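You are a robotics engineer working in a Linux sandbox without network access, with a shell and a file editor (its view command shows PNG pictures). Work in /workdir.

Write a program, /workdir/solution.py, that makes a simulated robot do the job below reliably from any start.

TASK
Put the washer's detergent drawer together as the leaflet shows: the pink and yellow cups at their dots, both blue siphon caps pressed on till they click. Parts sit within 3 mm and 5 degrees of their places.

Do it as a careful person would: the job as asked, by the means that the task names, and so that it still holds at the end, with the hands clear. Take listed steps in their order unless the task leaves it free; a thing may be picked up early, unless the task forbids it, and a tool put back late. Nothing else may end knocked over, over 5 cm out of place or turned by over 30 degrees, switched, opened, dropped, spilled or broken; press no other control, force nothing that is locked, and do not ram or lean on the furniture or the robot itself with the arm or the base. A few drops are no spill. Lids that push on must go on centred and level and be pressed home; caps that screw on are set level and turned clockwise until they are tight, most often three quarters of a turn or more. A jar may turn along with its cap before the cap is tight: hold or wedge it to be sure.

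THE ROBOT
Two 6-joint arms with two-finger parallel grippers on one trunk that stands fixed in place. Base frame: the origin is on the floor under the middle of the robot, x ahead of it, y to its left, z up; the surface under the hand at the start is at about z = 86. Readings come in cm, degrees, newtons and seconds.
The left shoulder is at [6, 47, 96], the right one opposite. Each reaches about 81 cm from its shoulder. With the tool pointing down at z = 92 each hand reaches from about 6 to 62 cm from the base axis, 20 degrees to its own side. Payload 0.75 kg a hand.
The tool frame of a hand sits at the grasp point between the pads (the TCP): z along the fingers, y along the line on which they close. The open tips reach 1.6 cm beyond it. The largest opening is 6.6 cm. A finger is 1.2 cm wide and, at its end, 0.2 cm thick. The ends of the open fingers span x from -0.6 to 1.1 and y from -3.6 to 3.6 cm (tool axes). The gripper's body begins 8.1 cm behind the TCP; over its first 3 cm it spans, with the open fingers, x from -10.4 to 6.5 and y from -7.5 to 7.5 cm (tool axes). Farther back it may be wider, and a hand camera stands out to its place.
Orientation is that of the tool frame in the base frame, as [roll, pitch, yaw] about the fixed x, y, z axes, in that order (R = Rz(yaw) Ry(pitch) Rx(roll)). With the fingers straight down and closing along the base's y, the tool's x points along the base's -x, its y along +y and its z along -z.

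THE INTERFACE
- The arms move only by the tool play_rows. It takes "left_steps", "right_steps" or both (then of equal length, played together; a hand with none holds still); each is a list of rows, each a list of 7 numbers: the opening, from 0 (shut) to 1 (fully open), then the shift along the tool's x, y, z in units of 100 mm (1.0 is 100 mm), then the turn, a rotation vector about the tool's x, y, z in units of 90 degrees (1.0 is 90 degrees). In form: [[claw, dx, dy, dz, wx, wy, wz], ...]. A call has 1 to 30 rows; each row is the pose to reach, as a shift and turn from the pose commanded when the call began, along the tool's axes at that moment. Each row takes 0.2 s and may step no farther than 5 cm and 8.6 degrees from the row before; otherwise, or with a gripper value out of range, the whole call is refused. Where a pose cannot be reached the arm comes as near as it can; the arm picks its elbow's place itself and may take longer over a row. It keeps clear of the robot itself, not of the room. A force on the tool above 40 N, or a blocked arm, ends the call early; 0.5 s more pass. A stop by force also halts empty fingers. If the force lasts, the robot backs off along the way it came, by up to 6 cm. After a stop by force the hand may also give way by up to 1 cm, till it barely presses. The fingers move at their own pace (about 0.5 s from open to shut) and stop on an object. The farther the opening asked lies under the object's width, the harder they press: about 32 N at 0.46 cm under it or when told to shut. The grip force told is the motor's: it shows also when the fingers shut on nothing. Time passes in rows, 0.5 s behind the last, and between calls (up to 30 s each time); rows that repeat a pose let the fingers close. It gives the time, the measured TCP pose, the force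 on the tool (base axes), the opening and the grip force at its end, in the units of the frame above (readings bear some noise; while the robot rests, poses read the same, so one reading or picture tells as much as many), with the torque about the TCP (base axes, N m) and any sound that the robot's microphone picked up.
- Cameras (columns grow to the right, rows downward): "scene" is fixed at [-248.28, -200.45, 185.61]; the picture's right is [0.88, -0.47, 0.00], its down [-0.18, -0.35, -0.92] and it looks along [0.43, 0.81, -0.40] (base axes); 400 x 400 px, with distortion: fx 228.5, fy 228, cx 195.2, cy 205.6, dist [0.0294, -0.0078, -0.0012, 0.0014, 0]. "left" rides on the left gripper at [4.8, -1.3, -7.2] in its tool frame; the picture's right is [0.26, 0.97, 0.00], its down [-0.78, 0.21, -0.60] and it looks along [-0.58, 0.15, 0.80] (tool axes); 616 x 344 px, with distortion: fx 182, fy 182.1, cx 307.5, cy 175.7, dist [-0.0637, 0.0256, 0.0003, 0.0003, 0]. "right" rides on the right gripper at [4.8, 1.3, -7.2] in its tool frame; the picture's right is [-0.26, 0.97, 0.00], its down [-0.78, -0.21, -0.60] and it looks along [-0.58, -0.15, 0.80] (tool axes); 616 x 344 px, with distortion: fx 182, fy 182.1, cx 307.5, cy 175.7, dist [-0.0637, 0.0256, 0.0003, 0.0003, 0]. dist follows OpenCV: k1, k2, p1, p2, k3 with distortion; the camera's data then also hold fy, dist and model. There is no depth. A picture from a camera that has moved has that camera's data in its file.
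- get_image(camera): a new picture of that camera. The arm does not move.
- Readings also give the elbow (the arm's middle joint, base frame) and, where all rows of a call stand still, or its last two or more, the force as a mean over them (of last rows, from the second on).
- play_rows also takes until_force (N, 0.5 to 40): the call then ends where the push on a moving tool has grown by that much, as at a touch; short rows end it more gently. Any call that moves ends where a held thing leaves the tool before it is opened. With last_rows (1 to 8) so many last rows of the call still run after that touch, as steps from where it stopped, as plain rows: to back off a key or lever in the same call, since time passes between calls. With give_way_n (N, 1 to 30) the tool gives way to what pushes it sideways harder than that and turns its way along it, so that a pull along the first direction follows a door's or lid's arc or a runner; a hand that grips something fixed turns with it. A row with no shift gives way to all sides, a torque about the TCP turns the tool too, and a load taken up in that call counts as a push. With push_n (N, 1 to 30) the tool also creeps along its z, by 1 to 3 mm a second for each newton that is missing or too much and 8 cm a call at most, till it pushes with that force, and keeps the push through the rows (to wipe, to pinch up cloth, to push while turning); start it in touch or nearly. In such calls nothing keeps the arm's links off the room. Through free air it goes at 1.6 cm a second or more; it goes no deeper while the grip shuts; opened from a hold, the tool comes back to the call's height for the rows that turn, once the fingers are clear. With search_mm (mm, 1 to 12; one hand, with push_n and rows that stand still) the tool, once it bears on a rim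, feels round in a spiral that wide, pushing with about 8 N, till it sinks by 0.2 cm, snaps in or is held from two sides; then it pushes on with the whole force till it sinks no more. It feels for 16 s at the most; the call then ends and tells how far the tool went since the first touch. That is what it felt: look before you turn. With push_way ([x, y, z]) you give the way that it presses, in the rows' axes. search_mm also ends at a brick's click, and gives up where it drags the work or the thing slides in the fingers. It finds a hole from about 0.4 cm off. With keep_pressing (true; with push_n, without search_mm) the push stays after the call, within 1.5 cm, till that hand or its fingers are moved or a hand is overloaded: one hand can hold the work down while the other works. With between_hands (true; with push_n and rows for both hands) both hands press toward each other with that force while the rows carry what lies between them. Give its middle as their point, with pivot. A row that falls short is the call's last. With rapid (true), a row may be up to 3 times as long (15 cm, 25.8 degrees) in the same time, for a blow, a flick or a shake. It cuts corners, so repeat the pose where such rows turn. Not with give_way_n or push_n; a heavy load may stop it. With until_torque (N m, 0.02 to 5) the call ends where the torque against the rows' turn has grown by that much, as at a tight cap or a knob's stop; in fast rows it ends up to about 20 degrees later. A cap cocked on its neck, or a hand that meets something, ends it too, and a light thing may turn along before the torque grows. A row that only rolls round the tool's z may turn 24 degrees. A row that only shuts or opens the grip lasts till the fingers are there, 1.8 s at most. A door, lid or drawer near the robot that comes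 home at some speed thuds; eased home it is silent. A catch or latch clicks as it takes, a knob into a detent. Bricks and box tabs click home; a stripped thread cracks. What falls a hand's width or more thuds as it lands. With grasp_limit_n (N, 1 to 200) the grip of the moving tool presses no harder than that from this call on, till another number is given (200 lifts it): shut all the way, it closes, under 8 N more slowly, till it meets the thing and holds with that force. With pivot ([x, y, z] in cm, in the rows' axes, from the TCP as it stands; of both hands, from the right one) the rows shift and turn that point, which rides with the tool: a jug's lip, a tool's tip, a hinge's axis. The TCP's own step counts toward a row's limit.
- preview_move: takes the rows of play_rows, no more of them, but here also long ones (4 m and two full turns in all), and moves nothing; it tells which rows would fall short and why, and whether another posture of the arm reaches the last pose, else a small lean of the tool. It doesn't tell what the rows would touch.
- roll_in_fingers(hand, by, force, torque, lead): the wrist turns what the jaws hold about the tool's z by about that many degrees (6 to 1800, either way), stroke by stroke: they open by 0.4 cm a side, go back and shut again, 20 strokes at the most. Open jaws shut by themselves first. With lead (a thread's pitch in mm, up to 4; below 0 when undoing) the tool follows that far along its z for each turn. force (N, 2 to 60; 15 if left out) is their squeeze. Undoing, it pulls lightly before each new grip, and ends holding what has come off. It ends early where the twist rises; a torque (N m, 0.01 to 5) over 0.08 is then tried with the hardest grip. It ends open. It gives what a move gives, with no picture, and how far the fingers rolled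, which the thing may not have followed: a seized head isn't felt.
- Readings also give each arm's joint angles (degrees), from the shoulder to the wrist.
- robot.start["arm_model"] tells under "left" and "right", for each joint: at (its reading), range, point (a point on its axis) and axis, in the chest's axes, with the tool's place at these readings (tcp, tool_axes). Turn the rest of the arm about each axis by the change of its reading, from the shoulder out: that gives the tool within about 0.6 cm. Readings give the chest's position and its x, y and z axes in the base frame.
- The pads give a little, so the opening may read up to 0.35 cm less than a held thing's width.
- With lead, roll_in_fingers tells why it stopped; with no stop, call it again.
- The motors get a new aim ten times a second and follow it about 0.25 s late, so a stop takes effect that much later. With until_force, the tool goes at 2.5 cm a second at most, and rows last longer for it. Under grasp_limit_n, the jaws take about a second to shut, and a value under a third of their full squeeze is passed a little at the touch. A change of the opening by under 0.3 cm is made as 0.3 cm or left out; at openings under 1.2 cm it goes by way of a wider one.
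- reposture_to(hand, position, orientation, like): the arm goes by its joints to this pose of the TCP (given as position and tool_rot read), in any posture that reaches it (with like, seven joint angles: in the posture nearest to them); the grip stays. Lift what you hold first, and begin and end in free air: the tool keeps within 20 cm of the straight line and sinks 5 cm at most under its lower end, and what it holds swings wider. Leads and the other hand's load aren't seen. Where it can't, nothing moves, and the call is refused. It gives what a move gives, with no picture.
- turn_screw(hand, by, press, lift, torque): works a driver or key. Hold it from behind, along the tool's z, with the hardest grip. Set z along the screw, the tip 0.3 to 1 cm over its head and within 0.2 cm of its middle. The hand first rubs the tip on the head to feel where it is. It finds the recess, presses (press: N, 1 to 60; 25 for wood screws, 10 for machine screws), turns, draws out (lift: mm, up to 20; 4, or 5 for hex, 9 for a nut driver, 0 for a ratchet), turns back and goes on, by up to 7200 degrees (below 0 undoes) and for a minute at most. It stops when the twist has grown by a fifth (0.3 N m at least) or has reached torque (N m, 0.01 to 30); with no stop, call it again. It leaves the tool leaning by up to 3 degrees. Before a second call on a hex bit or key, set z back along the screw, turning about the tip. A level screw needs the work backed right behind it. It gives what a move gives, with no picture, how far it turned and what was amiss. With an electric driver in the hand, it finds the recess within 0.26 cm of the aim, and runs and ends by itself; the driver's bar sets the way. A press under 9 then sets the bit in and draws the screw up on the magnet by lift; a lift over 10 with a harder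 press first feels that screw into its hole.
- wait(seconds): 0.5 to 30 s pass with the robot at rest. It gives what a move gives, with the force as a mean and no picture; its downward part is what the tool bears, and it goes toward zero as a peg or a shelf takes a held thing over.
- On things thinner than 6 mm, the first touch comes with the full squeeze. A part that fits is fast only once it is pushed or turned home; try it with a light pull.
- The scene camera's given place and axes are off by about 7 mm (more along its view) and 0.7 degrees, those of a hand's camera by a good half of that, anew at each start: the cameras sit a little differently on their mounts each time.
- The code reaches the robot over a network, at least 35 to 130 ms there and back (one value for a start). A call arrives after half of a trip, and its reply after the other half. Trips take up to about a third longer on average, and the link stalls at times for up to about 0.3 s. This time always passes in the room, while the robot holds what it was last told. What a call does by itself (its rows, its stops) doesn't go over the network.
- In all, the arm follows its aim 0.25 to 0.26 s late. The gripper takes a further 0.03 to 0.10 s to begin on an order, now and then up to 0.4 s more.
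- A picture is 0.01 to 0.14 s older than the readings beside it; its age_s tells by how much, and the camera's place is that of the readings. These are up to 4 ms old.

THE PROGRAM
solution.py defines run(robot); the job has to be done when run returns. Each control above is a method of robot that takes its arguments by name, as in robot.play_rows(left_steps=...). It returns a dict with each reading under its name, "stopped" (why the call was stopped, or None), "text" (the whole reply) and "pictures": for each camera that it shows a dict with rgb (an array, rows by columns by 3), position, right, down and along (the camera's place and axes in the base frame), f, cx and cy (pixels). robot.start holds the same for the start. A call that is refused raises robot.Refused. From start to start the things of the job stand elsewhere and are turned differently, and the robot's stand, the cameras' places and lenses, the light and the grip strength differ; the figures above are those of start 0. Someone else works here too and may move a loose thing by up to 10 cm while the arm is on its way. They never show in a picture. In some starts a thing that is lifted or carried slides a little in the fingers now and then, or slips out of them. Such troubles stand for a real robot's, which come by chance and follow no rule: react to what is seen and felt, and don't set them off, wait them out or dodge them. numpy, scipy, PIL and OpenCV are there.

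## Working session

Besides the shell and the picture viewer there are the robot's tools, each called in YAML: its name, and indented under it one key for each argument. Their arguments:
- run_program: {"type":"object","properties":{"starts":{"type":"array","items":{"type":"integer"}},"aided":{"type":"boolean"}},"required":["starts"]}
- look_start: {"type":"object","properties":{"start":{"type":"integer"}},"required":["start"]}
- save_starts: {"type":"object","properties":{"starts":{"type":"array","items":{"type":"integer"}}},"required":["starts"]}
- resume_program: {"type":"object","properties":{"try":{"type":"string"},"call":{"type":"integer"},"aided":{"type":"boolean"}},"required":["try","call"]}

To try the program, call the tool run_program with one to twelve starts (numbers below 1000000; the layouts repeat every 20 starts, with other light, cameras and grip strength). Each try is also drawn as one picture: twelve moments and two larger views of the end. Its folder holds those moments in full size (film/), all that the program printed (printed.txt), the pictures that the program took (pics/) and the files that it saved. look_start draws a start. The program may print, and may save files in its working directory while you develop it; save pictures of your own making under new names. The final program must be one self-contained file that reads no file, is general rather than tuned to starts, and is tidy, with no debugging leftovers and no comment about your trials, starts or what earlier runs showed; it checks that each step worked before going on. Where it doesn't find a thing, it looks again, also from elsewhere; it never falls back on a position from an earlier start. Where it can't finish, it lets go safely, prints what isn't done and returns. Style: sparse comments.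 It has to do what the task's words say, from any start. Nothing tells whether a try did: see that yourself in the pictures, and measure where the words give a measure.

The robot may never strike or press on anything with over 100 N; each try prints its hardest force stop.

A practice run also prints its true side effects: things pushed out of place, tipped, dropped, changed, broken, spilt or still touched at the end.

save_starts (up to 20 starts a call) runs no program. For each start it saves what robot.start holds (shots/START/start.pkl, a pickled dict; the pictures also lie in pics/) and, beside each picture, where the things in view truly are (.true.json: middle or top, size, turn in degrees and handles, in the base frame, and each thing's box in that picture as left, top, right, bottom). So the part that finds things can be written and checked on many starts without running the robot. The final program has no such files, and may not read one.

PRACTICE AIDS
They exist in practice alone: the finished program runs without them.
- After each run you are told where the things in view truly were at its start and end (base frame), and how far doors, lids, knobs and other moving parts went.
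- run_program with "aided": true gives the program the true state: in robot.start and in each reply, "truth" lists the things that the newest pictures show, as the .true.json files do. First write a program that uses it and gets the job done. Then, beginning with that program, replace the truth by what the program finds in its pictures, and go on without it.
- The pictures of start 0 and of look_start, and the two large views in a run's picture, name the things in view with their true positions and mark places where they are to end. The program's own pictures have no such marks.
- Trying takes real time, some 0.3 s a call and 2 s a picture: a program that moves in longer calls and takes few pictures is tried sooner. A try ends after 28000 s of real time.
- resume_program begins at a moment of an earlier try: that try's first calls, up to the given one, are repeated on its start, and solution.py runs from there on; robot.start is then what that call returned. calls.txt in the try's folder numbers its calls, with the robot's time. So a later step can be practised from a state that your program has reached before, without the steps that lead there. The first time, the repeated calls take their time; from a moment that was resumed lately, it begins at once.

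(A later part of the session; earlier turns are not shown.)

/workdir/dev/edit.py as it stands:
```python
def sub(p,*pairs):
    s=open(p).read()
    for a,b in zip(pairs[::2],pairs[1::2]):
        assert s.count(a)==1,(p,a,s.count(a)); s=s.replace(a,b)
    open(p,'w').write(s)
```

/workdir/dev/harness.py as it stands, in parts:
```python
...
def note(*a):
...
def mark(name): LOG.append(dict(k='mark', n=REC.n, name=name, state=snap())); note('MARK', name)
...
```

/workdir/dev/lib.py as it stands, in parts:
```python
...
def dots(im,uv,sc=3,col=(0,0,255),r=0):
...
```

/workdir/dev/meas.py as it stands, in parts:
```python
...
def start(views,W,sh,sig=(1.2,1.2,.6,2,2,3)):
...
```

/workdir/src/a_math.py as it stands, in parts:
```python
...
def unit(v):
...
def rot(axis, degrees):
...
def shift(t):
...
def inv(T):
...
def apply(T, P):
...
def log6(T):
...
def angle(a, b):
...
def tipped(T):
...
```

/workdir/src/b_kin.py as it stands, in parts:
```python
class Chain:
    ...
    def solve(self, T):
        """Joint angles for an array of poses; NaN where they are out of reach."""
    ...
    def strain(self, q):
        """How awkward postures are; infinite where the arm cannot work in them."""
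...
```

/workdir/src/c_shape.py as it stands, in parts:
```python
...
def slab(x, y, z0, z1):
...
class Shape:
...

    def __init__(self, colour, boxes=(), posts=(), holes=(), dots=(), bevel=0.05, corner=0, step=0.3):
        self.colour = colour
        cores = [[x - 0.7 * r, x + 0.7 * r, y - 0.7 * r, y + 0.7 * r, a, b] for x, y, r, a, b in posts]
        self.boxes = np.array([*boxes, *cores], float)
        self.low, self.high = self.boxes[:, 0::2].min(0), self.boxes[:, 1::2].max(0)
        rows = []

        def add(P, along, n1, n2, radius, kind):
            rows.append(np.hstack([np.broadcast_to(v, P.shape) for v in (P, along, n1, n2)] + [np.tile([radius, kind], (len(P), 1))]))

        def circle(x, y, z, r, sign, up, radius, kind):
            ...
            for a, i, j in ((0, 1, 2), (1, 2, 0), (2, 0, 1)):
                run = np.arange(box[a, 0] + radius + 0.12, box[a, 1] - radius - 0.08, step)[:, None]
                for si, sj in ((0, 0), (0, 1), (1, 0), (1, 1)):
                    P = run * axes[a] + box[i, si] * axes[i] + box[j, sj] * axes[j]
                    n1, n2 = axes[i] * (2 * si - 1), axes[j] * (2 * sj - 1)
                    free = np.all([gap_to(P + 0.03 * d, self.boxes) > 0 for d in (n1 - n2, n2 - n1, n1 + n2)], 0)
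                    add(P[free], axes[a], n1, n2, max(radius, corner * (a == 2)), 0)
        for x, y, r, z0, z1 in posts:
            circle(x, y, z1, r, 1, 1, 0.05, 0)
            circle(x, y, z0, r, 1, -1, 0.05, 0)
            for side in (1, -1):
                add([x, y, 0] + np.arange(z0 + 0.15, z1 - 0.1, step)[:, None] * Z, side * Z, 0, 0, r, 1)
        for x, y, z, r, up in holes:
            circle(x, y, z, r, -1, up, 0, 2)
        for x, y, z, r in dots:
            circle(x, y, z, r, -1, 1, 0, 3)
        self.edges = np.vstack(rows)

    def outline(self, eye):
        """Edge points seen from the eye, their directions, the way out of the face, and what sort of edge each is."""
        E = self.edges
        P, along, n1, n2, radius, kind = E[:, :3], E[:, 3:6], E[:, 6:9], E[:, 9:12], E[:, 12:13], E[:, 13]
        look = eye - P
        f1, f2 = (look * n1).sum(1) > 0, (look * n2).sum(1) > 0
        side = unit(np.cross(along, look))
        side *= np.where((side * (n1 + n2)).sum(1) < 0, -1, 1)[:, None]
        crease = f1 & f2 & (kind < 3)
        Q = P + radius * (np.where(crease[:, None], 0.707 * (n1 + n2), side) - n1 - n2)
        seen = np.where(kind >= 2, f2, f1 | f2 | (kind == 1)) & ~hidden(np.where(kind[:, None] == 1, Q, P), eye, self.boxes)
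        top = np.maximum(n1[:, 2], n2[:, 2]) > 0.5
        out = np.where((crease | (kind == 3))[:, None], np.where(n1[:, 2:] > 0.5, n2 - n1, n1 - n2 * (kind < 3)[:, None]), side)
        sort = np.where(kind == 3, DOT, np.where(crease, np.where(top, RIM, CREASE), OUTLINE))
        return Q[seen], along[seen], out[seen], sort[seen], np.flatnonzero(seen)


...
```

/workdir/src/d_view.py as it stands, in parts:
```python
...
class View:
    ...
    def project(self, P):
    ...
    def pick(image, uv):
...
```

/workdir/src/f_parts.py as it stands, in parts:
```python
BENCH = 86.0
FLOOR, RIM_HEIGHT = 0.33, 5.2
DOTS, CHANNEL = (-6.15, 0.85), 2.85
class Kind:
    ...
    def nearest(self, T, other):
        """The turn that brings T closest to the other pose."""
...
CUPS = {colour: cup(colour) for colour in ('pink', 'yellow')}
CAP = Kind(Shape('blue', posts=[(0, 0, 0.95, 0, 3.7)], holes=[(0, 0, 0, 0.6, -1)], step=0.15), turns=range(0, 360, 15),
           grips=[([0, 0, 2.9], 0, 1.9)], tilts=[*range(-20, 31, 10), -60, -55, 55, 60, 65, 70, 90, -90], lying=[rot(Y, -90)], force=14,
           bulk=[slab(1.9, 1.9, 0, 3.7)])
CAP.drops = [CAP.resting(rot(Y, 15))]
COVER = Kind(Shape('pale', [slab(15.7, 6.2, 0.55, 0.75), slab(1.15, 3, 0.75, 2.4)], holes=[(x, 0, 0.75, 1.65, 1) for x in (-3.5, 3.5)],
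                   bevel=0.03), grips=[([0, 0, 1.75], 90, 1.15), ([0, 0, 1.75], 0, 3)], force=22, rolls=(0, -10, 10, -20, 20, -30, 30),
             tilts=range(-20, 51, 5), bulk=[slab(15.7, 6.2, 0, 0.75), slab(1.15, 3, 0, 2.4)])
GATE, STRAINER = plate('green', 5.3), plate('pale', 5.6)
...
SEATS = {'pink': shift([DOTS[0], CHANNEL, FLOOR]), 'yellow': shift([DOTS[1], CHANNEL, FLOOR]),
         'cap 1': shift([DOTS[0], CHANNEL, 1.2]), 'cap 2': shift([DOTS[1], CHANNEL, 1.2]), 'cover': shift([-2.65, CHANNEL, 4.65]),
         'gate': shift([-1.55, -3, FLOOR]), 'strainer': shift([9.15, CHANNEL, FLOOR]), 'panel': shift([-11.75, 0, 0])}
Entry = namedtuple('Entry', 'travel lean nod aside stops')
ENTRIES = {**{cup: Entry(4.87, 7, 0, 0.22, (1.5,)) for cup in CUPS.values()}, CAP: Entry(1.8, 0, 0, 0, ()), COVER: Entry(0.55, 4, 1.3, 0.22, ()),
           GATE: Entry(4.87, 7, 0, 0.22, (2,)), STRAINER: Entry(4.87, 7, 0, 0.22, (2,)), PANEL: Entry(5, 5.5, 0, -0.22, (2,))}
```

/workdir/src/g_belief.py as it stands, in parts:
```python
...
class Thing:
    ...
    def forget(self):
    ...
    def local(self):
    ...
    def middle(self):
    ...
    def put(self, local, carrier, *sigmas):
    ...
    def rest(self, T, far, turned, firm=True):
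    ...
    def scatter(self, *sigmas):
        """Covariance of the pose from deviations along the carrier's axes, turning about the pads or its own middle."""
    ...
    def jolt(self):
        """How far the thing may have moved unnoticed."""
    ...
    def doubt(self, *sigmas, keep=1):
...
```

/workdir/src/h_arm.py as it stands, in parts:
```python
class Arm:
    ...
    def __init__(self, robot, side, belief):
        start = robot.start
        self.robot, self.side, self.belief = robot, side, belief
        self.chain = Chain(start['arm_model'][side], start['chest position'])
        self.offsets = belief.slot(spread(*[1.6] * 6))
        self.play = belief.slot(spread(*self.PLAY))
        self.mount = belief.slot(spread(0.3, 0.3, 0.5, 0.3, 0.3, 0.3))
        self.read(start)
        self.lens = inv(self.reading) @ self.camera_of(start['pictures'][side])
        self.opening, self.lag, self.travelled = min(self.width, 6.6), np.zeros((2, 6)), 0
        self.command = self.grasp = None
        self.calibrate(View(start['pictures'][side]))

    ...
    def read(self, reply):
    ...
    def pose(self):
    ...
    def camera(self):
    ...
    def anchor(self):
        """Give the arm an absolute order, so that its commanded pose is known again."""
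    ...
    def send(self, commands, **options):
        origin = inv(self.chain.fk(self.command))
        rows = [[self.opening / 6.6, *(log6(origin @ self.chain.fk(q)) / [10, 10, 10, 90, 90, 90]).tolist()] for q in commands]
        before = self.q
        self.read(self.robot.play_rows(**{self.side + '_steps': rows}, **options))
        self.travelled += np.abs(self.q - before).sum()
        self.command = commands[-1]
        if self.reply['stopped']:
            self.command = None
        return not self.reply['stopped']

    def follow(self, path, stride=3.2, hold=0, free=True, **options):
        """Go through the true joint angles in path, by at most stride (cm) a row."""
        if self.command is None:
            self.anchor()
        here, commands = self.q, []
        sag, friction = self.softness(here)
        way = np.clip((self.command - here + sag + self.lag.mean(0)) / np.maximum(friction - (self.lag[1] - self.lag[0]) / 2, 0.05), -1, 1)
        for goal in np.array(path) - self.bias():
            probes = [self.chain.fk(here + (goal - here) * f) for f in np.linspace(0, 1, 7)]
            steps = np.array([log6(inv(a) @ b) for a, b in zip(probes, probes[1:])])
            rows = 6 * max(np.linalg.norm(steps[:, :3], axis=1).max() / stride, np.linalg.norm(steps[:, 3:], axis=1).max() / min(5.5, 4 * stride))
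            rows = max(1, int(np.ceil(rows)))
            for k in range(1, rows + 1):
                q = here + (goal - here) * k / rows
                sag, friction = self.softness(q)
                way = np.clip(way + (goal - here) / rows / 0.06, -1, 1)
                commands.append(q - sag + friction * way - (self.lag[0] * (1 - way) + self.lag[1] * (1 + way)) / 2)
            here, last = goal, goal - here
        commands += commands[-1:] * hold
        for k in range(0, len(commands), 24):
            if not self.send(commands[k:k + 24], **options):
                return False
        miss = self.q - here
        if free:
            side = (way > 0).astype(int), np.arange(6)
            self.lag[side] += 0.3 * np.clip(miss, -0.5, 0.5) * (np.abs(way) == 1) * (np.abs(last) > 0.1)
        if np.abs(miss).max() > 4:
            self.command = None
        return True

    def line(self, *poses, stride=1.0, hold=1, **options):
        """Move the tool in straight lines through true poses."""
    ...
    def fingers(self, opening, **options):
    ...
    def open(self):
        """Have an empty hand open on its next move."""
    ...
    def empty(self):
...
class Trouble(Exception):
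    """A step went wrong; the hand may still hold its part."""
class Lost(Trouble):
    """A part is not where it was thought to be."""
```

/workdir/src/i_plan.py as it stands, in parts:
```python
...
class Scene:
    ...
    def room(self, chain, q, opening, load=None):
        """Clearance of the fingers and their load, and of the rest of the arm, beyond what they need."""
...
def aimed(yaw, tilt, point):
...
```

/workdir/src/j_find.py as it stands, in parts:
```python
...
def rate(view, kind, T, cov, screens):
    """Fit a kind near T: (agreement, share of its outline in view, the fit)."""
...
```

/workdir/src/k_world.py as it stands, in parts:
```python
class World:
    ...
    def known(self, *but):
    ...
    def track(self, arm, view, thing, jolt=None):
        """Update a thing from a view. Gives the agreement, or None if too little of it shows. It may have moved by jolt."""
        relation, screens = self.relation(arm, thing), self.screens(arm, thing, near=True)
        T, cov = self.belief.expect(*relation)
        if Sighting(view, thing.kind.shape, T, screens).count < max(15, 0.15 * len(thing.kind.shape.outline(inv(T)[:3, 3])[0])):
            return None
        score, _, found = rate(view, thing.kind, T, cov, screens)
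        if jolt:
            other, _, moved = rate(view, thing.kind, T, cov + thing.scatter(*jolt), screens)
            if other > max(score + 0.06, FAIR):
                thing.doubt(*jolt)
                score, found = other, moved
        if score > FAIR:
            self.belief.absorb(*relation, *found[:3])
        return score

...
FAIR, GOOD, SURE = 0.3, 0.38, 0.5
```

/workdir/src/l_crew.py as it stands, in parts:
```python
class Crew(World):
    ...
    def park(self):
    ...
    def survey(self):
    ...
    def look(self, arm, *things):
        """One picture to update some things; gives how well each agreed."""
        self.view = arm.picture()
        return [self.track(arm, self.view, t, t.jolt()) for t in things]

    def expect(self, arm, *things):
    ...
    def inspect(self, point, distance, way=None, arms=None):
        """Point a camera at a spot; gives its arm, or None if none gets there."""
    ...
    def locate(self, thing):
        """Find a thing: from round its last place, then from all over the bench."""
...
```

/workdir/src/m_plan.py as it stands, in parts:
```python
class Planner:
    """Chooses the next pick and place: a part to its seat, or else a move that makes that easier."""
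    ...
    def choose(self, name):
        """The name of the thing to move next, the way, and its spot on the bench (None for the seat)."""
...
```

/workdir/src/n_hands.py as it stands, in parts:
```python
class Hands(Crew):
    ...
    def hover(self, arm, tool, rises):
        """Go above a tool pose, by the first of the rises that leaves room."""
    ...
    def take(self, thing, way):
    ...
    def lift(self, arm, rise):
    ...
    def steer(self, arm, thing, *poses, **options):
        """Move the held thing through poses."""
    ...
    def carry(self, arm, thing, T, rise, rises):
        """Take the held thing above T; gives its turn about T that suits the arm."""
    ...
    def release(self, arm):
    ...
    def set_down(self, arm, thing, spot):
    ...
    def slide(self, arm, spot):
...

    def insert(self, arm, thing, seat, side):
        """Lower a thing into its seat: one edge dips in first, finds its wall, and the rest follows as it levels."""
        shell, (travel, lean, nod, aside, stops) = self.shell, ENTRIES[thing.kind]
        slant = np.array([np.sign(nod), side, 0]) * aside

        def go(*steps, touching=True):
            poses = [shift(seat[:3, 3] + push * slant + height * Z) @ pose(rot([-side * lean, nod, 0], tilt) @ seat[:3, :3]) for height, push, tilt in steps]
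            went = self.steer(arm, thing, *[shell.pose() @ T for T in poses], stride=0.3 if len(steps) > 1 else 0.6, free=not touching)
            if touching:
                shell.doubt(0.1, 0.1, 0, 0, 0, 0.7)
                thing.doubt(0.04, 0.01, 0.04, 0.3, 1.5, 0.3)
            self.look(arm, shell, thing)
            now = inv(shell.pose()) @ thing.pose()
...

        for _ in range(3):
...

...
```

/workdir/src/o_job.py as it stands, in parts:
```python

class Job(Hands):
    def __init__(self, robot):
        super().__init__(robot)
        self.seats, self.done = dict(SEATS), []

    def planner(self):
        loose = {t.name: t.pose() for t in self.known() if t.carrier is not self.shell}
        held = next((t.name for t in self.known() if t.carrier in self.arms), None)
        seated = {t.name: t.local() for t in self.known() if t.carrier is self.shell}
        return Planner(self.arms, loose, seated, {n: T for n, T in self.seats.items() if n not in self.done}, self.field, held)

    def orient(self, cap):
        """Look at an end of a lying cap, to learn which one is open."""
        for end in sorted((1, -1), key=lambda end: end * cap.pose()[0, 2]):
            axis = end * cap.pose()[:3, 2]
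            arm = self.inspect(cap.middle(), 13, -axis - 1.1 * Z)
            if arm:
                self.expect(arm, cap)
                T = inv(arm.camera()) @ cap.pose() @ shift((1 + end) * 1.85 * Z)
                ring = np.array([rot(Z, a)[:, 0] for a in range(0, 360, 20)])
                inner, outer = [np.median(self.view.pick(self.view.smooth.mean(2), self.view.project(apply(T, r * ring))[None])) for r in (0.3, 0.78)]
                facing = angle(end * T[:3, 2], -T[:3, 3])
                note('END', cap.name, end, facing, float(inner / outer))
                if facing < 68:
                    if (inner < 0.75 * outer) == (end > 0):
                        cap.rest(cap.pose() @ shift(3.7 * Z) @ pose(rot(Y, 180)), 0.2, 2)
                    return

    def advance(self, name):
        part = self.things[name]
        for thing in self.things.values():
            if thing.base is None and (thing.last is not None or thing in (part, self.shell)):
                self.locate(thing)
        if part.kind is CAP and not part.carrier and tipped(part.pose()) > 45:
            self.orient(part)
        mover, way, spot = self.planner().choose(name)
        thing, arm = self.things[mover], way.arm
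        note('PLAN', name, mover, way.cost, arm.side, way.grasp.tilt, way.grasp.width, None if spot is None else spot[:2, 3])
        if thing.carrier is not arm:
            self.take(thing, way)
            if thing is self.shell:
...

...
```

View /workdir/dev/v.png

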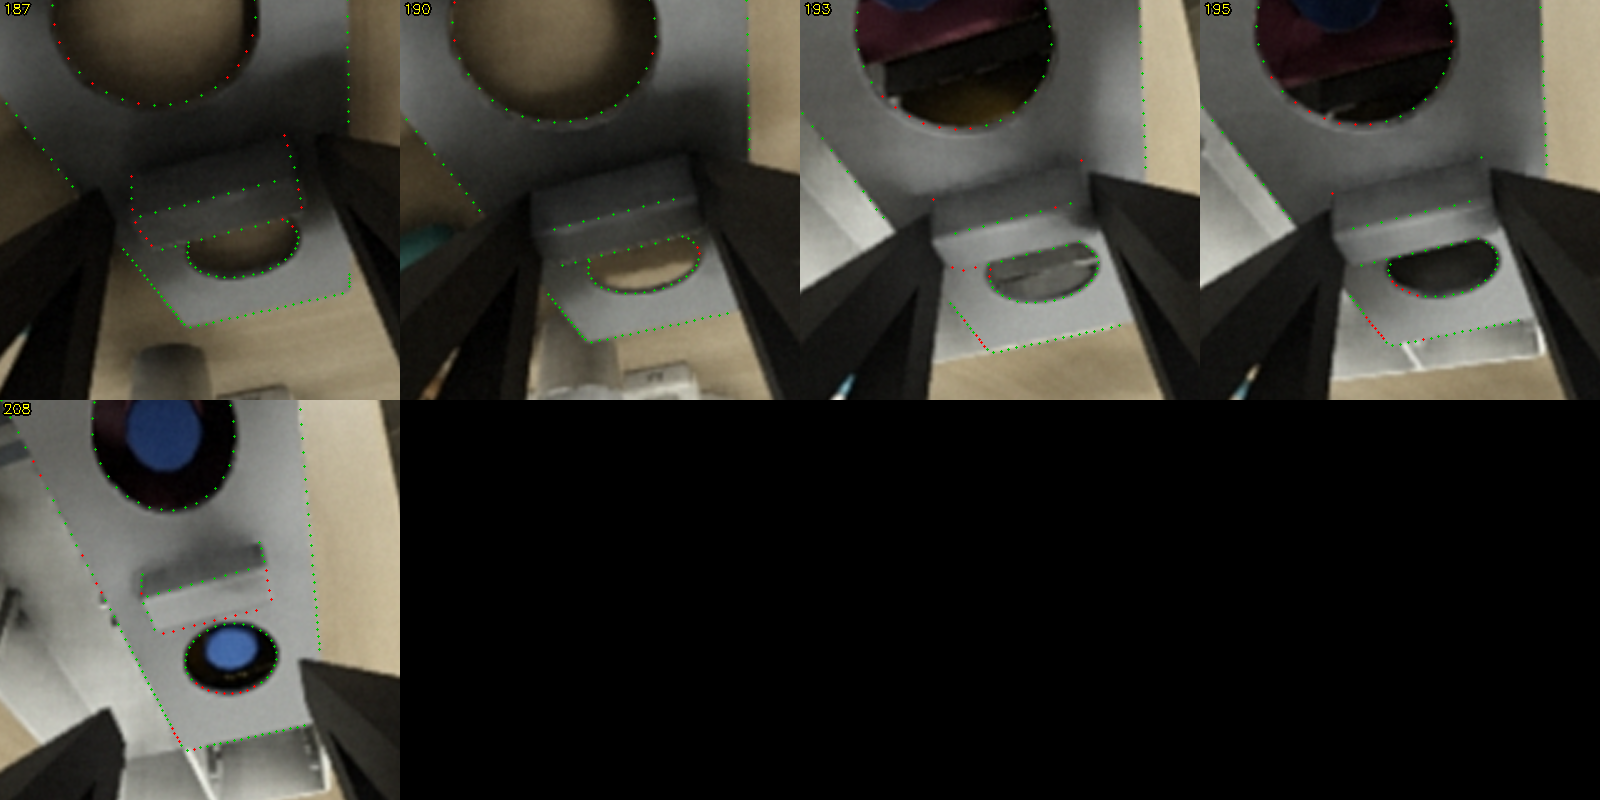

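```bash
cd /workdir && python3 - <<'E'
exec(open('dev/edit.py').read())
sub('src/c_shape.py',"bevel=0.05, corner=0, step=0.3):\n        self.colour = colour","bevel=0.05, corner=0, step=0.3, creases=True):\n        self.colour, self.creases = colour, creases",
"            circle(x, y, z1, r, 1, 1, 0.05, 0)\n            circle(x, y, z0, r, 1, -1, 0.05, 0)","            circle(x, y, z1, r, 1, 1, 0.08, 0)\n            circle(x, y, z0, r, 1, -1, 0.08, 0)",
"        top = np.maximum","        seen &= ~crease | self.creases\n        top = np.maximum")
sub('src/f_parts.py',"posts=[(0, 0, 0.95, 0, 3.7)], holes=[(0, 0, 0, 0.6, -1)], step=0.15)","posts=[(0, 0, 0.98, 0, 3.7)], step=0.15, creases=False)",
"""[slab(15.7, 6.2, 0.55, 0.75), slab(1.15, 3, 0.75, 2.4)], holes=[(x, 0, 0.75, 1.65, 1) for x in (-3.5, 3.5)],
                   bevel=0.03), grips=[([0, 0, 1.75], 90, 1.15), ([0, 0, 1.75], 0, 3)]""","""[slab(15.7, 6.2, 0.7, 1), slab(1.4, 3.6, 1, 2.4)], holes=[(x, 0, 1, 1.62, 1) for x in (-3.5, 3.5)],
                   bevel=[0.04, 0.1]), grips=[([0, 0, 1.95], 90, 1.4), ([0, 0, 1.95], 0, 3.6)]""",
"bulk=[slab(15.7, 6.2, 0, 0.75), slab(1.15, 3, 0, 2.4)]","bulk=[slab(15.7, 6.2, 0, 1), slab(1.4, 3.6, 0, 2.4)]",
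"CHANNEL, 1.2]), 'cap 2': shift([DOTS[1], CHANNEL, 1.2]), 'cover': shift([-2.65, CHANNEL, 4.65])","CHANNEL, 1.25]), 'cap 2': shift([DOTS[1], CHANNEL, 1.25]), 'cover': shift([-2.65, CHANNEL, 4.5])",
"CAP: Entry(1.8, 0, 0, 0, ()), COVER: Entry(0.55, 4, 1.3, 0.22, ())","CAP: Entry(1.73, 0, 0, 0, (0.9,)), COVER: Entry(0.7, 4.5, 1.4, 0.22, ())",
"shift([-1.55, -3, FLOOR])","shift([-1.5, -3, FLOOR])")
sub('src/h_arm.py',"        self.travelled += np.abs","        self.clicks += 'snap' in str(self.reply.get('heard'))\n        self.travelled += np.abs",
"self.command = self.grasp = None","self.command, self.grasp, self.clicks = None, None, 0",
"            self.lag[side] += 0.3 * np.clip(miss, -0.5, 0.5) * (np.abs(way) == 1) * (np.abs(last) > 0.1)\n",
"            self.lag[side] += (0.3 if stride > 1 else 0.6) * np.clip(miss, -0.5, 0.5) * (np.abs(way) == 1)\n",
"        if free:\n","        note('J', self.side, stride, free, np.r_[miss, way, last, self.lag.ravel(), here].round(3).tolist())\n        if free:\n")
sub('src/k_world.py','''        if jolt:
            other, _, moved = rate(view, thing.kind, T, cov + thing.scatter(*jolt), screens)
            if other > max(score + 0.06, FAIR):
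                thing.doubt(*jolt)
                score, found = other, moved
''','''        for sigmas in () if jolt is None else (jolt, 2.5 * jolt):
            other, _, moved = rate(view, thing.kind, T, cov + thing.scatter(*sigmas), screens)
            if other > max(score + 0.07, FAIR if sigmas is jolt else GOOD):
                thing.doubt(*sigmas)
                score, found = other, moved
            if score > GOOD:
                break
''')
sub('src/l_crew.py',"self.track(arm, self.view, t, t.jolt())","self.track(arm, self.view, t, np.array(t.jolt()))")
s=open('src/n_hands.py').read(); s=s[:s.index('    def insert(self')]
s+='''    def insert(self, arm, thing, base, seat, side, nudge):
        """Lower a thing into its seat on base: one edge dips in first and finds its wall, the rest follows as it levels."""
        travel, lean, nod, aside, stops = ENTRIES[thing.kind]
        slant = np.array([np.sign(nod) * side, side, 0]) * aside

        def go(*steps, touching=True):
            poses = [shift(seat[:3, 3] + push * slant + height * Z + nudge) @ pose(rot([-lean, nod, 0], side * tilt) @ seat[:3, :3])
                     for height, push, tilt in steps]
            went = self.steer(arm, thing, *[base.pose() @ T for T in poses], stride=0.3 if len(steps) > 1 else 0.6, free=not touching,
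                              **{'until_force': 18} if touching else {})
            if touching:
                self.shell.doubt(0.1, 0.1, 0, 0, 0, 0.7)
                thing.doubt(0.04, 0.01, 0.04, 0.3, 1, 0.3)
            self.look(arm, *dict.fromkeys((self.shell, base, thing)))
            miss = (inv(base.pose()) @ thing.pose() - poses[-1])[:3, 3]
            note('GO', thing.name, np.array(steps[-1]), 'miss', miss, log6(inv(base.pose()) @ thing.pose() @ inv(poses[-1]))[3:], 'F', arm.reply[arm.side + '_wrist_force'][2])
            return miss if went else miss + Z

        for _ in range(3):
            if (np.abs(go((travel + 0.5 + 0.04 * lean, -1, 1), touching=False)) < [0.13, 0.13, 0.25]).all():
                break
        stages = [[(height, 0, 0)] for height in (*stops, 0)]
        if lean:
            depth = max(travel - 0.9, 0)
            stages = [[(travel, -1, 1)], [(travel - 0.05, 0.6, 1), ((travel + depth) / 2, 0.8, 0.5), (depth, 0.9, 0)], *stages]
        if all(go(*steps)[2] < 0.38 for steps in stages):
            return True
        self.steer(arm, thing, shift((BENCH + seat[2, 3] + travel + 1 - thing.pose()[2, 3] + FLOOR) * Z) @ thing.pose(), free=False)
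        return False

    def fit_in(self, arm, thing, base, seat):
        shell = self.shell
        seat = seat @ self.carry(arm, thing, base.pose() @ seat, 6, BENCH + RIM_HEIGHT - (base.pose() @ seat)[2, 3] + np.array([2, 3.5, 5]))
        self.expect(arm, shell)
        self.look(arm, *dict.fromkeys((base, thing)))
        mark('above ' + thing.name)
        tool = base.pose() @ seat @ inv(thing.local())
        side = np.sign(-tool[:3, 2] @ base.pose()[:3, 1] + 1e-6)
        unsure = unit(tool[:3, 0] @ base.pose()[:3, :3] * [1, 1, 0]) if thing.kind is CAP else X
        if not any(self.insert(arm, thing, base, seat, side * (-1) ** k, step * unsure) for k, step in enumerate((0, 0, 0.15, -0.15))):
            raise Trouble(f'the {thing.name} does not go in')
        self.release(arm)
        thing.put(inv(shell.pose()) @ base.pose() @ seat, shell, 0.12, 0.12, 0.3, 2, 2, 1.5)
        shell.doubt(0.05, 0.05, 0, 0, 0, 0.3)
        self.lift(arm, 4.5)

    def press(self, thing):
        """Press a cap home with the shut fingertips; tells whether it clicked."""
        scene, top = self.scene(), apply(thing.pose(), 3.7 * Z)
        aims = [(tilt, aimed(yaw, tilt, top) @ shift([-0.39 - 0.04 * min(tilt, 10), 0, -1.6])) for yaw in range(0, 360, 15) for tilt in range(0, 36, 5)]
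        options = [(arm.chain.strain(q) + (tilt / 20) ** 2 + 0.5 * (arm is not self.busy), arm, T, q)
                   for arm in self.arms for (tilt, T), q in zip(aims, arm.chain.solve(np.array([T for _, T in aims])))]
        for cost, arm, tool, q in sorted(options, key=first):
            if cost == np.inf:
                raise Trouble(f'the {thing.name} is out of reach')
            if scene.room(arm.chain, q, 0)[1] > 1.5:
                break
        note('press', arm.side, cost, tipped(tool @ pose(rot(X, 180))))
        arm.opening = 3.5
        self.hover(arm, tool, (2.5, 4))
        self.expect(arm, self.shell)
        self.look(arm, thing)
        tool = shift(apply(thing.pose(), 3.7 * Z) - top) @ tool
        arm.opening, clicks = 0, arm.clicks
        arm.line(shift(Z) @ tool, hold=3)
        arm.line(shift(0.2 * Z) @ tool, stride=0.4)
        for force in (17, 30, 30):
            if arm.clicks == clicks and arm.send([arm.command] * 10, push_n=force, push_way=(-arm.reading[2, :3]).tolist()):
                note('pressed', force, arm.pose()[:3, 3] - tool[:3, 3], arm.reply[arm.side + '_wrist_force'][2])
            else:
                break
        arm.anchor()
        self.lift(arm, 3)
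        arm.fingers(4)
        self.shell.doubt(0.4, 0.4, 0, 0, 0, 1.5)
        self.look(arm, self.shell, thing)
        return arm.clicks > clicks
'''
open('src/n_hands.py','w').write(s)
open('src/o_job.py','w').write('''

class Job(Hands):
    """Puts the parts into the shell in the leaflet's order."""

    def __init__(self, robot):
        super().__init__(robot)
        self.seats, self.done, self.clicked, self.dots = dict(SEATS), [], set(), None

    def planner(self):
        loose = {t.name: t.pose() for t in self.known() if t.name not in self.done}
        seated = {name: self.things[name].local() for name in self.done}
        held = next((t.name for t in self.known() if t.carrier in self.arms), None)
        return Planner(self.arms, loose, seated, {n: T for n, T in self.seats.items() if n not in self.done}, self.field, held)

    def read_dots(self):
        """Learn from above the shell which dot has which colour."""
        shell, spots = self.shell, np.array([[x, CHANNEL, FLOOR] for x in DOTS])
        arm = self.inspect(apply(shell.pose(), spots.mean(0)), 21, -Z) or self.busy
        self.expect(arm, shell)
        uv = self.view.project(apply(inv(arm.camera()) @ shell.pose(), spots[:, None] + [[0, 0, 0], X, -X, Y, -Y]))
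        pink, yellow = [self.view.pick(self.view.tone[colour] * self.view.free, uv).mean(1) for colour in CUPS]
        note('DOTS', pink, yellow)
        vote = (pink - yellow) @ [1, -1]
        if abs(vote) < 0.3:
            shell.forget()
            raise Lost('the dots cannot be seen')
        self.dots = list(CUPS)[::int(np.sign(vote))]
        self.seats.update({colour: shift(spot) for colour, spot in zip(self.dots, spots)})

    def orient(self, cap):
        """Look at an end of a lying cap, to learn which one is open."""
        for end in sorted((1, -1), key=lambda end: end * cap.pose()[0, 2]):
            arm = self.inspect(cap.middle(), 13, -end * cap.pose()[:3, 2] - 1.1 * Z)
            if arm:
                self.expect(arm, cap)
                T = inv(arm.camera()) @ cap.pose() @ shift((1 + end) * 1.85 * Z)
                ring = np.array([rot(Z, a)[:, 0] for a in range(0, 360, 20)])
                inner, outer = [np.median(self.view.pick(self.view.smooth.mean(2), self.view.project(apply(T, r * ring))[None])) for r in (0.3, 0.78)]
                facing = angle(end * T[:3, 2], -T[:3, 3])
                note('END', cap.name, end, facing, float(inner / outer))
                if facing < 68:
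                    if (inner < 0.8 * outer) == (end > 0):
                        cap.rest(cap.pose() @ shift(3.7 * Z) @ pose(rot(Y, 180)), 0.2, 2)
                    return

    def sits(self, part):
        """Look whether a part is in its seat; in doubt, look again from a better place."""
        arm, seat = self.busy, self.seats[part.name]
        for again in (False, True):
            if again:
                part.doubt(*part.jolt())
                arm = self.inspect(part.middle(), 16) or arm
            self.expect(arm, self.shell)
            score, = self.look(arm, part)
            miss = log6(inv(seat @ part.kind.nearest(seat, part.local())) @ part.local())
            note('SITS', part.name, score, miss)
            if part.kind is CAP:
                miss *= [0.6, 0.6, 0.5, 0.6, 0.6, 0]
            if (score or 0) > FAIR and np.abs(miss[:3]).max() < 0.3 and np.abs(miss[3:]).max() < (2.7 if part.kind is COVER else 4.5):
                part.put(shift([np.clip((part.local() - seat)[0, 3], -0.1, 0.1), 0, 0]) @ seat, self.shell, 0.07, 0.04, 0.04, 0.4, 0.4, 0.6)
                return True
        if (score or 0) <= FAIR:
            part.forget()
            raise Lost(f'the {part.name} is not in its seat')
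        return False

    def place(self, part):
        """Do the next pick and place that brings a part nearer to its seat."""
        if part.kind is CAP and not part.carrier and tipped(part.pose()) > 45:
            self.orient(part)
        mover, way, spot = self.planner().choose(part.name)
        thing, arm = self.things[mover], way.arm
        note('PLAN', part.name, mover, way.cost, arm.side, way.grasp.tilt, way.grasp.width, None if spot is None else spot[:2, 3])
        if thing.carrier is not arm:
            self.take(thing, way)
            if thing is self.shell:
                return self.slide(arm, spot)
            self.lift(arm, 3)
            self.look(arm, thing)
        if spot is not None:
            return self.set_down(arm, thing, spot)
        base = self.things[self.dots[part.name == 'cap 2']] if part.kind is CAP else self.shell
        seat, clicks = self.seats[part.name], arm.clicks
        self.fit_in(arm, part, base, seat if base is self.shell else shift((seat[2, 3] - FLOOR) * Z))
        if arm.clicks > clicks:
            self.clicked.add(part.name)

    def advance(self, part):
        for thing in self.things.values():
            if thing.base is None and (thing.last is not None or thing in (part, self.shell)):
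                self.locate(thing)
        if not self.dots:
            self.read_dots()
        elif part.carrier is not self.shell or not self.sits(part):
            self.place(part)
        elif part.kind is CAP and part.name not in self.clicked:
            if not self.press(part):
                raise Trouble(f'the {part.name} did not click')
            self.clicked.add(part.name)
        else:
            self.done.append(part.name)

    def recover(self):
        """Bring the working hand to a state from which any step can start."""
        arm = self.busy
        if arm is None:
            return
        thing = self.held(arm)
        if thing and (thing is self.shell or arm.empty()):
            thing.forget()
            arm.grasp = None
        if not arm.grasp and arm.opening < min(6, arm.width + 0.3):
            arm.fingers(arm.width + 1)
        rise = BENCH + 13 - arm.pose()[2, 3]
        if rise > 2:
            self.lift(arm, rise)

    def work(self):
        self.survey()
        troubles = 0
        for name in SEATS:
            for _ in range(14):
                if name in self.done or troubles > 6:
                    break
                mark('next ' + name)
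                try:
                    self.advance(self.things[name])
                except Trouble as trouble:
                    note('TROUBLE', trouble)
                    troubles += 1
                    self.recover()
            if name not in self.done:
                break
        self.park()
        print(len(self.done), 'done; troubles', troubles)
''')
E
dev/build.sh dev/harness.py dev/x3.py
```

```text
(no output)
```

run_program:
  starts: [0,1,2,3,4,6]
  aided: true

```text
start 0: the program ran to its end; ended at 235 s after 164 calls; force stops 0; side effects: wd siphon1 is still touched; picture: runs/015_start0/film.png
truly, at the start (base frame, cm): detergent drawer shell middle [48.5, 22.6, 88.6], turned 88.0 degrees; softener cup middle [34.9, 24.5, 87.7], turned 176.0 degrees; bleach cup middle [33.2, 16.6, 87.7], turned -88.0 degrees; liquid gate middle [36.2, -11.6, 89.4], turned -114.0 degrees; strainer plate middle [34.4, -15.8, 89.4], turned -114.0 degrees; cup cover middle [52.3, -8.6, 87.2], turned -95.0 degrees; front panel middle [44.2, -10.3, 89.5], turned 2.0 degrees; siphon cap middle [32.1, 9.7, 86.9], turned -28.0 degrees; siphon cap middle [36.7, -0.5, 86.9], turned -27.0 degrees; drying block middle [35.3, -13.7, 86.8], turned -114.0 degrees; bath thermometer middle [60.0, 30.6, 86.8], turned -90.0 degrees; battery tester middle [62.0, -1.0, 87.9], turned -90.0 degrees; denture middle [63.8, 12.2, 86.7], turned -75.0 degrees; detergent drawer leaflet middle [43.4, -43.7, 99.3], turned -90.0 degrees; top middle right bench drawer middle [49.0, 8.4, 71.1], slid to 0.0 (shut 0.0, open 36.8); brush head middle [73.8, 20.0, 107.5], turned to -0.0 degrees (shut 0.0, open 360.0)
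truly, at the end (base frame, cm): detergent drawer shell middle [48.6, 22.3, 88.6], turned 89.0 degrees; softener cup middle [45.6, 16.2, 88.1], turned -91.0 degrees; bleach cup middle [45.8, 23.2, 88.1], turned -91.0 degrees; liquid gate middle [36.2, -11.6, 89.4], turned -114.0 degrees; strainer plate middle [34.4, -15.8, 89.4], turned -114.0 degrees; cup cover middle [52.3, -8.6, 87.2], turned -95.0 degrees; front panel middle [44.2, -10.3, 89.5], turned 2.0 degrees; siphon cap middle [45.6, 16.2, 89.0], turned -15.0 degrees; siphon cap middle [33.8, 4.3, 94.7], turned -57.0 degrees; drying block middle [35.3, -13.7, 86.8], turned -114.0 degrees; top middle right bench drawer middle [49.0, 8.4, 71.1], slid to 0.0 (shut 0.0, open 36.8); battery tester middle [62.0, -1.0, 87.9], turned -90.0 degrees; denture middle [63.8, 12.2, 86.7], turned -75.0 degrees; rechargeable battery middle [73.4, 3.1, 88.8], turned -67.0 degrees; rechargeable battery middle [73.5, 0.0, 88.8], turned -101.0 degrees; rechargeable battery middle [73.5, -3.2, 88.8], turned -113.0 degrees
truly, parts that move: top middle right bench drawer slides from 0 (shut) to 368 (open) mm: 0 at the start, 0 to 0 on the way, 0 at the end; brush head turns from 0 (shut) to 360 (open) degrees: -0 at the start, -0 to -0 on the way, -0 at the end; thermometer button slides from 0 (shut) to 4 (open) mm: -0 at the start, -0 to -0 on the way, -0 at the end; top middle left bench drawer slides from 0 (shut) to 368 (open) mm: 0 at the start, 0 to 0 on the way, 0 at the end; toothbrush button slides from 0 (shut) to 4 (open) mm: -0 at the start, -0 to -0 on the way, -0 at the end
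^
Refused: row 7 steps farther than a row can; nothing moved

start 1: the program ran to its end; ended at 631 s after 454 calls; force stops 0; side effects: none; picture: runs/015_start1/film.png
truly, at the start (base frame, cm): detergent drawer shell middle [42.5, 22.5, 88.6], turned -95.0 degrees; softener cup middle [40.3, 40.2, 87.7], turned -72.0 degrees; bleach cup middle [28.8, 28.1, 87.7], turned -85.0 degrees; liquid gate middle [32.0, 2.3, 89.4], turned -91.0 degrees; strainer plate middle [31.9, -2.3, 89.4], turned -91.0 degrees; cup cover middle [45.2, 0.8, 87.2], turned -95.0 degrees; front panel middle [38.3, -3.4, 89.5], turned 0.0 degrees; siphon cap middle [26.4, 14.9, 86.9], turned -122.0 degrees; siphon cap middle [24.1, 7.1, 86.9], turned -16.0 degrees; drying block middle [32.0, 0.0, 86.8], turned -91.0 degrees; bath thermometer middle [55.0, 40.6, 86.8], turned -90.0 degrees; brush head middle [68.8, 30.0, 107.5], turned to -0.0 degrees (shut 0.0, open 360.0); water jug middle [58.6, 55.2, 94.0], turned -150.0 degrees; detergent drawer leaflet middle [39.1, -34.0, 99.3], turned -91.0 degrees; battery tester middle [57.0, 9.0, 87.9], turned -90.0 degrees; rinse cup middle [69.0, 41.5, 91.0], turned -90.0 degrees
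truly, at the end (base frame, cm): detergent drawer shell middle [35.1, 22.2, 88.6], turned 8.0 degrees; softener cup middle [28.6, 24.1, 88.1], turned -172.0 degrees; bleach cup middle [35.5, 25.1, 88.1], turned 8.0 degrees; liquid gate middle [33.9, 18.9, 89.4], turned 8.0 degrees; strainer plate middle [43.8, 26.4, 89.3], turned 8.0 degrees; cup cover middle [32.0, 24.7, 91.7], turned 8.0 degrees; front panel middle [23.4, 20.5, 89.5], turned 8.0 degrees; siphon cap middle [28.6, 24.1, 89.0], turned -80.0 degrees; siphon cap middle [35.5, 25.1, 89.0], turned 3.0 degrees; detergent drawer leaflet middle [39.1, -34.0, 99.3], turned -91.0 degrees; bath thermometer middle [55.0, 40.6, 86.8], turned -90.0 degrees; water jug middle [58.6, 55.2, 94.0], turned -150.0 degrees
truly, parts that move: brush head turns from 0 (shut) to 360 (open) degrees: -0 at the start, -0 to -0 on the way, -0 at the end; thermometer button slides from 0 (shut) to 4 (open) mm: -0 at the start, -0 to -0 on the way, -0 at the end; top middle right bench drawer slides from 0 (shut) to 368 (open) mm: 0 at the start, 0 to 0 on the way, 0 at the end; top middle left bench drawer slides from 0 (shut) to 368 (open) mm: 0 at the start, 0 to 0 on the way, 0 at the end; toothbrush button slides from 0 (shut) to 4 (open) mm: -0 at the start, -0 to -0 on the way, -0 at the end; top right bench drawer slides from 0 (shut) to 368 (open) mm: 0 at the start, 0 to 0 on the way, 0 at the end
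8 done; troubles 2

start 2: the program ran to its end; ended at 286 s after 173 calls; force stops 0; side effects: none; picture: runs/015_start2/film.png
truly, at the start (base frame, cm): detergent drawer shell middle [52.3, 13.3, 88.6], turned -91.0 degrees; softener cup middle [39.0, 27.0, 87.7], turned 128.0 degrees; bleach cup middle [39.0, 10.5, 87.7], turned -90.0 degrees; liquid gate middle [39.2, -9.7, 89.4], turned -85.0 degrees; strainer plate middle [39.6, -14.2, 89.4], turned -85.0 degrees; front panel middle [48.4, -11.1, 89.5], turned -8.0 degrees; siphon cap middle [35.5, 1.9, 86.9], turned -120.0 degrees; siphon cap middle [40.7, 1.0, 86.9], turned -128.0 degrees; detergent drawer leaflet middle [48.4, -43.7, 99.3], turned -90.0 degrees; drying block middle [39.4, -12.0, 86.8], turned -85.0 degrees; bath thermometer middle [65.0, 30.6, 86.8], turned -90.0 degrees
truly, at the end (base frame, cm): detergent drawer shell middle [52.1, 13.3, 88.6], turned -91.0 degrees; softener cup middle [55.1, 19.4, 88.1], turned 89.0 degrees; bleach cup middle [54.8, 12.4, 88.1], turned -91.0 degrees; cup cover middle [56.6, -8.8, 87.2], turned -89.0 degrees; front panel middle [48.4, -11.1, 89.5], turned -8.0 degrees; siphon cap middle [55.1, 19.4, 89.0], turned -150.0 degrees; siphon cap middle [40.7, 1.0, 86.9], turned -128.0 degrees; drying block middle [39.4, -12.0, 86.8], turned -85.0 degrees; battery tester middle [67.0, -1.0, 87.9], turned -90.0 degrees; top middle right bench drawer middle [54.0, 8.4, 71.1], slid to 0.0 (shut 0.0, open 36.8); denture middle [68.8, 12.2, 86.7], turned -75.0 degrees; thermometer button middle [65.0, 26.2, 87.9], slid to -0.0 (shut 0.0, open 0.4); rechargeable battery middle [78.5, -0.1, 88.8], turned -101.0 degrees; rechargeable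 battery middle [78.4, 3.1, 88.8], turned -67.0 degrees; rechargeable battery middle [78.5, -3.3, 88.8], turned -113.0 degrees; dosing cup middle [74.0, -18.0, 88.0], turned -90.0 degrees
truly, parts that move: top middle right bench drawer slides from 0 (shut) to 368 (open) mm: 0 at the start, 0 to 0 on the way, 0 at the end; thermometer button slides from 0 (shut) to 4 (open) mm: -0 at the start, -0 to -0 on the way, -0 at the end; top middle left bench drawer slides from 0 (shut) to 368 (open) mm: 0 at the start, 0 to 0 on the way, 0 at the end; toothbrush button slides from 0 (shut) to 4 (open) mm: -0 at the start, -0 to -0 on the way, -0 at the end; brush head turns from 0 (shut) to 360 (open) degrees: -0 at the start, -0 to -0 on the way, -0 at the end
^
Refused: row 1 steps farther than a row can; nothing moved

start 3: the program ran to its end; ended at 544 s after 238 calls; force stops 0; side effects: none; picture: runs/015_start3/film.png
truly, at the start (base frame, cm): detergent drawer shell middle [43.2, 16.2, 88.6], turned -101.0 degrees; softener cup middle [27.5, 30.0, 87.7], turned 29.0 degrees; bleach cup middle [28.9, 19.0, 87.7], turned 61.0 degrees; liquid gate middle [31.5, -12.1, 89.4], turned -104.0 degrees; strainer plate middle [30.4, -16.6, 89.4], turned -104.0 degrees; cup cover middle [44.4, -12.0, 87.2], turned -91.0 degrees; front panel middle [37.9, -5.1, 89.5], turned 1.0 degrees; siphon cap middle [27.3, 4.0, 86.9], turned -110.0 degrees; siphon cap middle [28.7, -4.8, 86.9], turned 147.0 degrees; drying block middle [30.9, -14.4, 86.8], turned -104.0 degrees; bath thermometer middle [55.0, 30.6, 86.8], turned -90.0 degrees; denture middle [58.8, 12.2, 86.7], turned -75.0 degrees; detergent drawer leaflet middle [39.4, -43.3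, 99.3], turned -91.0 degrees; battery tester middle [57.0, -1.0, 87.9], turned -90.0 degrees; brush head middle [68.8, 20.0, 107.5], turned to -0.0 degrees (shut 0.0, open 360.0); top middle right bench drawer middle [44.0, 8.4, 71.1], slid to 0.0 (shut 0.0, open 36.8)
truly, at the end (base frame, cm): detergent drawer shell middle [43.3, 16.4, 88.6], turned -100.0 degrees; softener cup middle [47.1, 21.9, 89.5], turned 80.0 degrees; bleach cup middle [28.9, 19.0, 87.7], turned 61.0 degrees; liquid gate middle [31.5, -12.1, 89.4], turned -104.0 degrees; strainer plate middle [30.4, -16.6, 89.4], turned -104.0 degrees; cup cover middle [44.4, -12.0, 87.2], turned -91.0 degrees; front panel middle [37.9, -5.1, 89.5], turned 1.0 degrees; siphon cap middle [27.3, 4.0, 86.9], turned -110.0 degrees; siphon cap middle [28.7, -4.8, 86.9], turned 147.0 degrees; detergent drawer leaflet middle [39.4, -43.3, 99.3], turned -91.0 degrees; drying block middle [30.9, -14.4, 86.8], turned -104.0 degrees; water jug middle [58.6, 45.2, 94.0], turned -150.0 degrees; bath thermometer middle [55.0, 30.6, 86.8], turned -90.0 degrees; wet hairbrush middle [56.0, -30.1, 87.6], turned -84.0 degrees
truly, parts that move: brush head turns from 0 (shut) to 360 (open) degrees: -0 at the start, -0 to -0 on the way, -0 at the end; top middle right bench drawer slides from 0 (shut) to 368 (open) mm: 0 at the start, 0 to 0 on the way, 0 at the end; thermometer button slides from 0 (shut) to 4 (open) mm: -0 at the start, -0 to -0 on the way, -0 at the end; top middle left bench drawer slides from 0 (shut) to 368 (open) mm: 0 at the start, 0 to 0 on the way, 0 at the end; toothbrush button slides from 0 (shut) to 4 (open) mm: -0 at the start, -0 to -0 on the way, -0 at the end
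0 done; troubles 7

start 4: the program ran to its end; ended at 362 s after 226 calls; force stops 0; side effects: none; picture: runs/015_start4/film.png
truly, at the start (base frame, cm): detergent drawer shell middle [53.8, 10.1, 88.6], turned -97.0 degrees; softener cup middle [38.2, 27.3, 87.7], turned -115.0 degrees; bleach cup middle [40.6, 15.7, 87.7], turned -108.0 degrees; liquid gate middle [45.0, -10.2, 89.4], turned -94.0 degrees; strainer plate middle [44.7, -14.8, 89.4], turned -94.0 degrees; cup cover middle [58.9, -13.4, 87.2], turned -175.0 degrees; front panel middle [43.7, -4.9, 89.5], turned -88.0 degrees; siphon cap middle [40.0, 8.6, 86.9], turned -72.0 degrees; siphon cap middle [39.9, 0.5, 87.8], turned -109.0 degrees; drying block middle [44.9, -12.5, 86.8], turned -94.0 degrees; detergent drawer leaflet middle [48.9, -41.7, 99.3], turned -91.0 degrees; bath thermometer middle [65.0, 30.6, 86.8], turned -90.0 degrees; denture middle [68.8, 12.2, 86.7], turned -75.0 degrees; top middle right bench drawer middle [54.0, 8.4, 71.1], slid to 0.0 (shut 0.0, open 36.8); battery tester middle [67.0, -1.0, 87.9], turned -90.0 degrees
truly, at the end (base frame, cm): detergent drawer shell middle [43.9, 4.8, 88.6], turned -176.0 degrees; softener cup middle [50.3, 2.3, 88.1], turned -176.0 degrees; bleach cup middle [43.2, 1.8, 88.1], turned -176.0 degrees; liquid gate middle [45.0, -10.2, 89.4], turned -94.0 degrees; strainer plate middle [44.7, -14.8, 89.4], turned -94.0 degrees; cup cover middle [58.9, -13.4, 87.2], turned -175.0 degrees; front panel middle [43.7, -4.9, 89.5], turned -88.0 degrees; siphon cap middle [50.3, 2.3, 89.0], turned -132.0 degrees; siphon cap middle [43.2, 1.8, 89.0], turned -90.0 degrees; detergent drawer leaflet middle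 [48.9, -41.7, 99.3], turned -91.0 degrees; drying block middle [44.9, -12.5, 86.8], turned -94.0 degrees
truly, parts that move: top middle right bench drawer slides from 0 (shut) to 368 (open) mm: 0 at the start, 0 to 0 on the way, 0 at the end; thermometer button slides from 0 (shut) to 4 (open) mm: -0 at the start, -0 to -0 on the way, -0 at the end; top middle left bench drawer slides from 0 (shut) to 368 (open) mm: 0 at the start, 0 to 0 on the way, 0 at the end; brush head turns from 0 (shut) to 360 (open) degrees: -0 at the start, -0 to -0 on the way, -0 at the end; toothbrush button slides from 0 (shut) to 4 (open) mm: -0 at the start, -0 to -0 on the way, -0 at the end; humidifier dial turns from 0 (shut) to 90 (open) degrees: 0 at the start, 0 to 0 on the way, 0 at the end
4 done; troubles 7

start 6: the program ran to its end; ended at 538 s after 321 calls; force stops 0; side effects: wd siphon1 is still touched; picture: runs/015_start6/film.png
truly, at the start (base frame, cm): detergent drawer shell middle [47.1, 7.8, 88.6], turned -86.0 degrees; softener cup middle [45.7, 24.7, 87.7], turned -101.0 degrees; bleach cup middle [35.8, 6.5, 87.7], turned 9.0 degrees; liquid gate middle [34.0, -18.1, 89.4], turned -79.0 degrees; strainer plate middle [34.9, -22.6, 89.4], turned -79.0 degrees; cup cover middle [51.0, -14.7, 87.2], turned -89.0 degrees; front panel middle [42.9, -15.9, 89.5], turned -11.0 degrees; siphon cap middle [37.6, -6.6, 86.9], turned 92.0 degrees; siphon cap middle [31.9, -3.9, 86.9], turned 62.0 degrees; drying block middle [34.5, -20.3, 86.8], turned -79.0 degrees; denture middle [63.8, 7.2, 86.7], turned -75.0 degrees; battery tester middle [62.0, -6.0, 87.9], turned -90.0 degrees; bath thermometer middle [60.0, 25.6, 86.8], turned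 -90.0 degrees; top middle right bench drawer middle [49.0, 3.4, 71.1], slid to 0.0 (shut 0.0, open 36.8); detergent drawer leaflet middle [42.7, -49.0, 99.3], turned -90.0 degrees
truly, at the end (base frame, cm): detergent drawer shell middle [47.5, 7.3, 88.6], turned -86.0 degrees; softener cup middle [49.9, 13.6, 88.1], turned -86.0 degrees; bleach cup middle [50.4, 6.7, 88.1], turned 94.0 degrees; liquid gate middle [34.0, -18.1, 89.4], turned -79.0 degrees; strainer plate middle [34.9, -22.6, 89.4], turned -79.0 degrees; cup cover middle [51.0, -14.7, 87.2], turned -89.0 degrees; front panel middle [42.9, -15.9, 89.5], turned -11.0 degrees; siphon cap middle [36.1, 2.2, 93.2], turned -64.0 degrees; drying block middle [34.5, -20.3, 86.8], turned -79.0 degrees; top middle right bench drawer middle [49.0, 3.4, 71.1], slid to 0.0 (shut 0.0, open 36.8); battery tester middle [62.0, -6.0, 87.9], turned -90.0 degrees; denture middle [63.8, 7.2, 86.7], turned -75.0 degrees; rechargeable battery middle [73.4, -1.9, 88.8], turned -67.0 degrees; rechargeable battery middle [73.5, -5.0, 88.8], turned -101.0 degrees; rechargeable battery middle [73.5, -8.2, 88.8], turned -113.0 degrees; denture bath middle [75.0, 6.8, 88.5], turned -90.0 degrees
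truly, parts that move: top middle right bench drawer slides from 0 (shut) to 368 (open) mm: 0 at the start, 0 to 0 on the way, 0 at the end; thermometer button slides from 0 (shut) to 4 (open) mm: -0 at the start, -0 to -0 on the way, -0 at the end; toothbrush button slides from 0 (shut) to 4 (open) mm: -0 at the start, -0 to -0 on the way, -0 at the end; brush head turns from 0 (shut) to 360 (open) degrees: -0 at the start, -0 to -0 on the way, -0 at the end
^
Refused: row 1 steps farther than a row can; nothing moved
```

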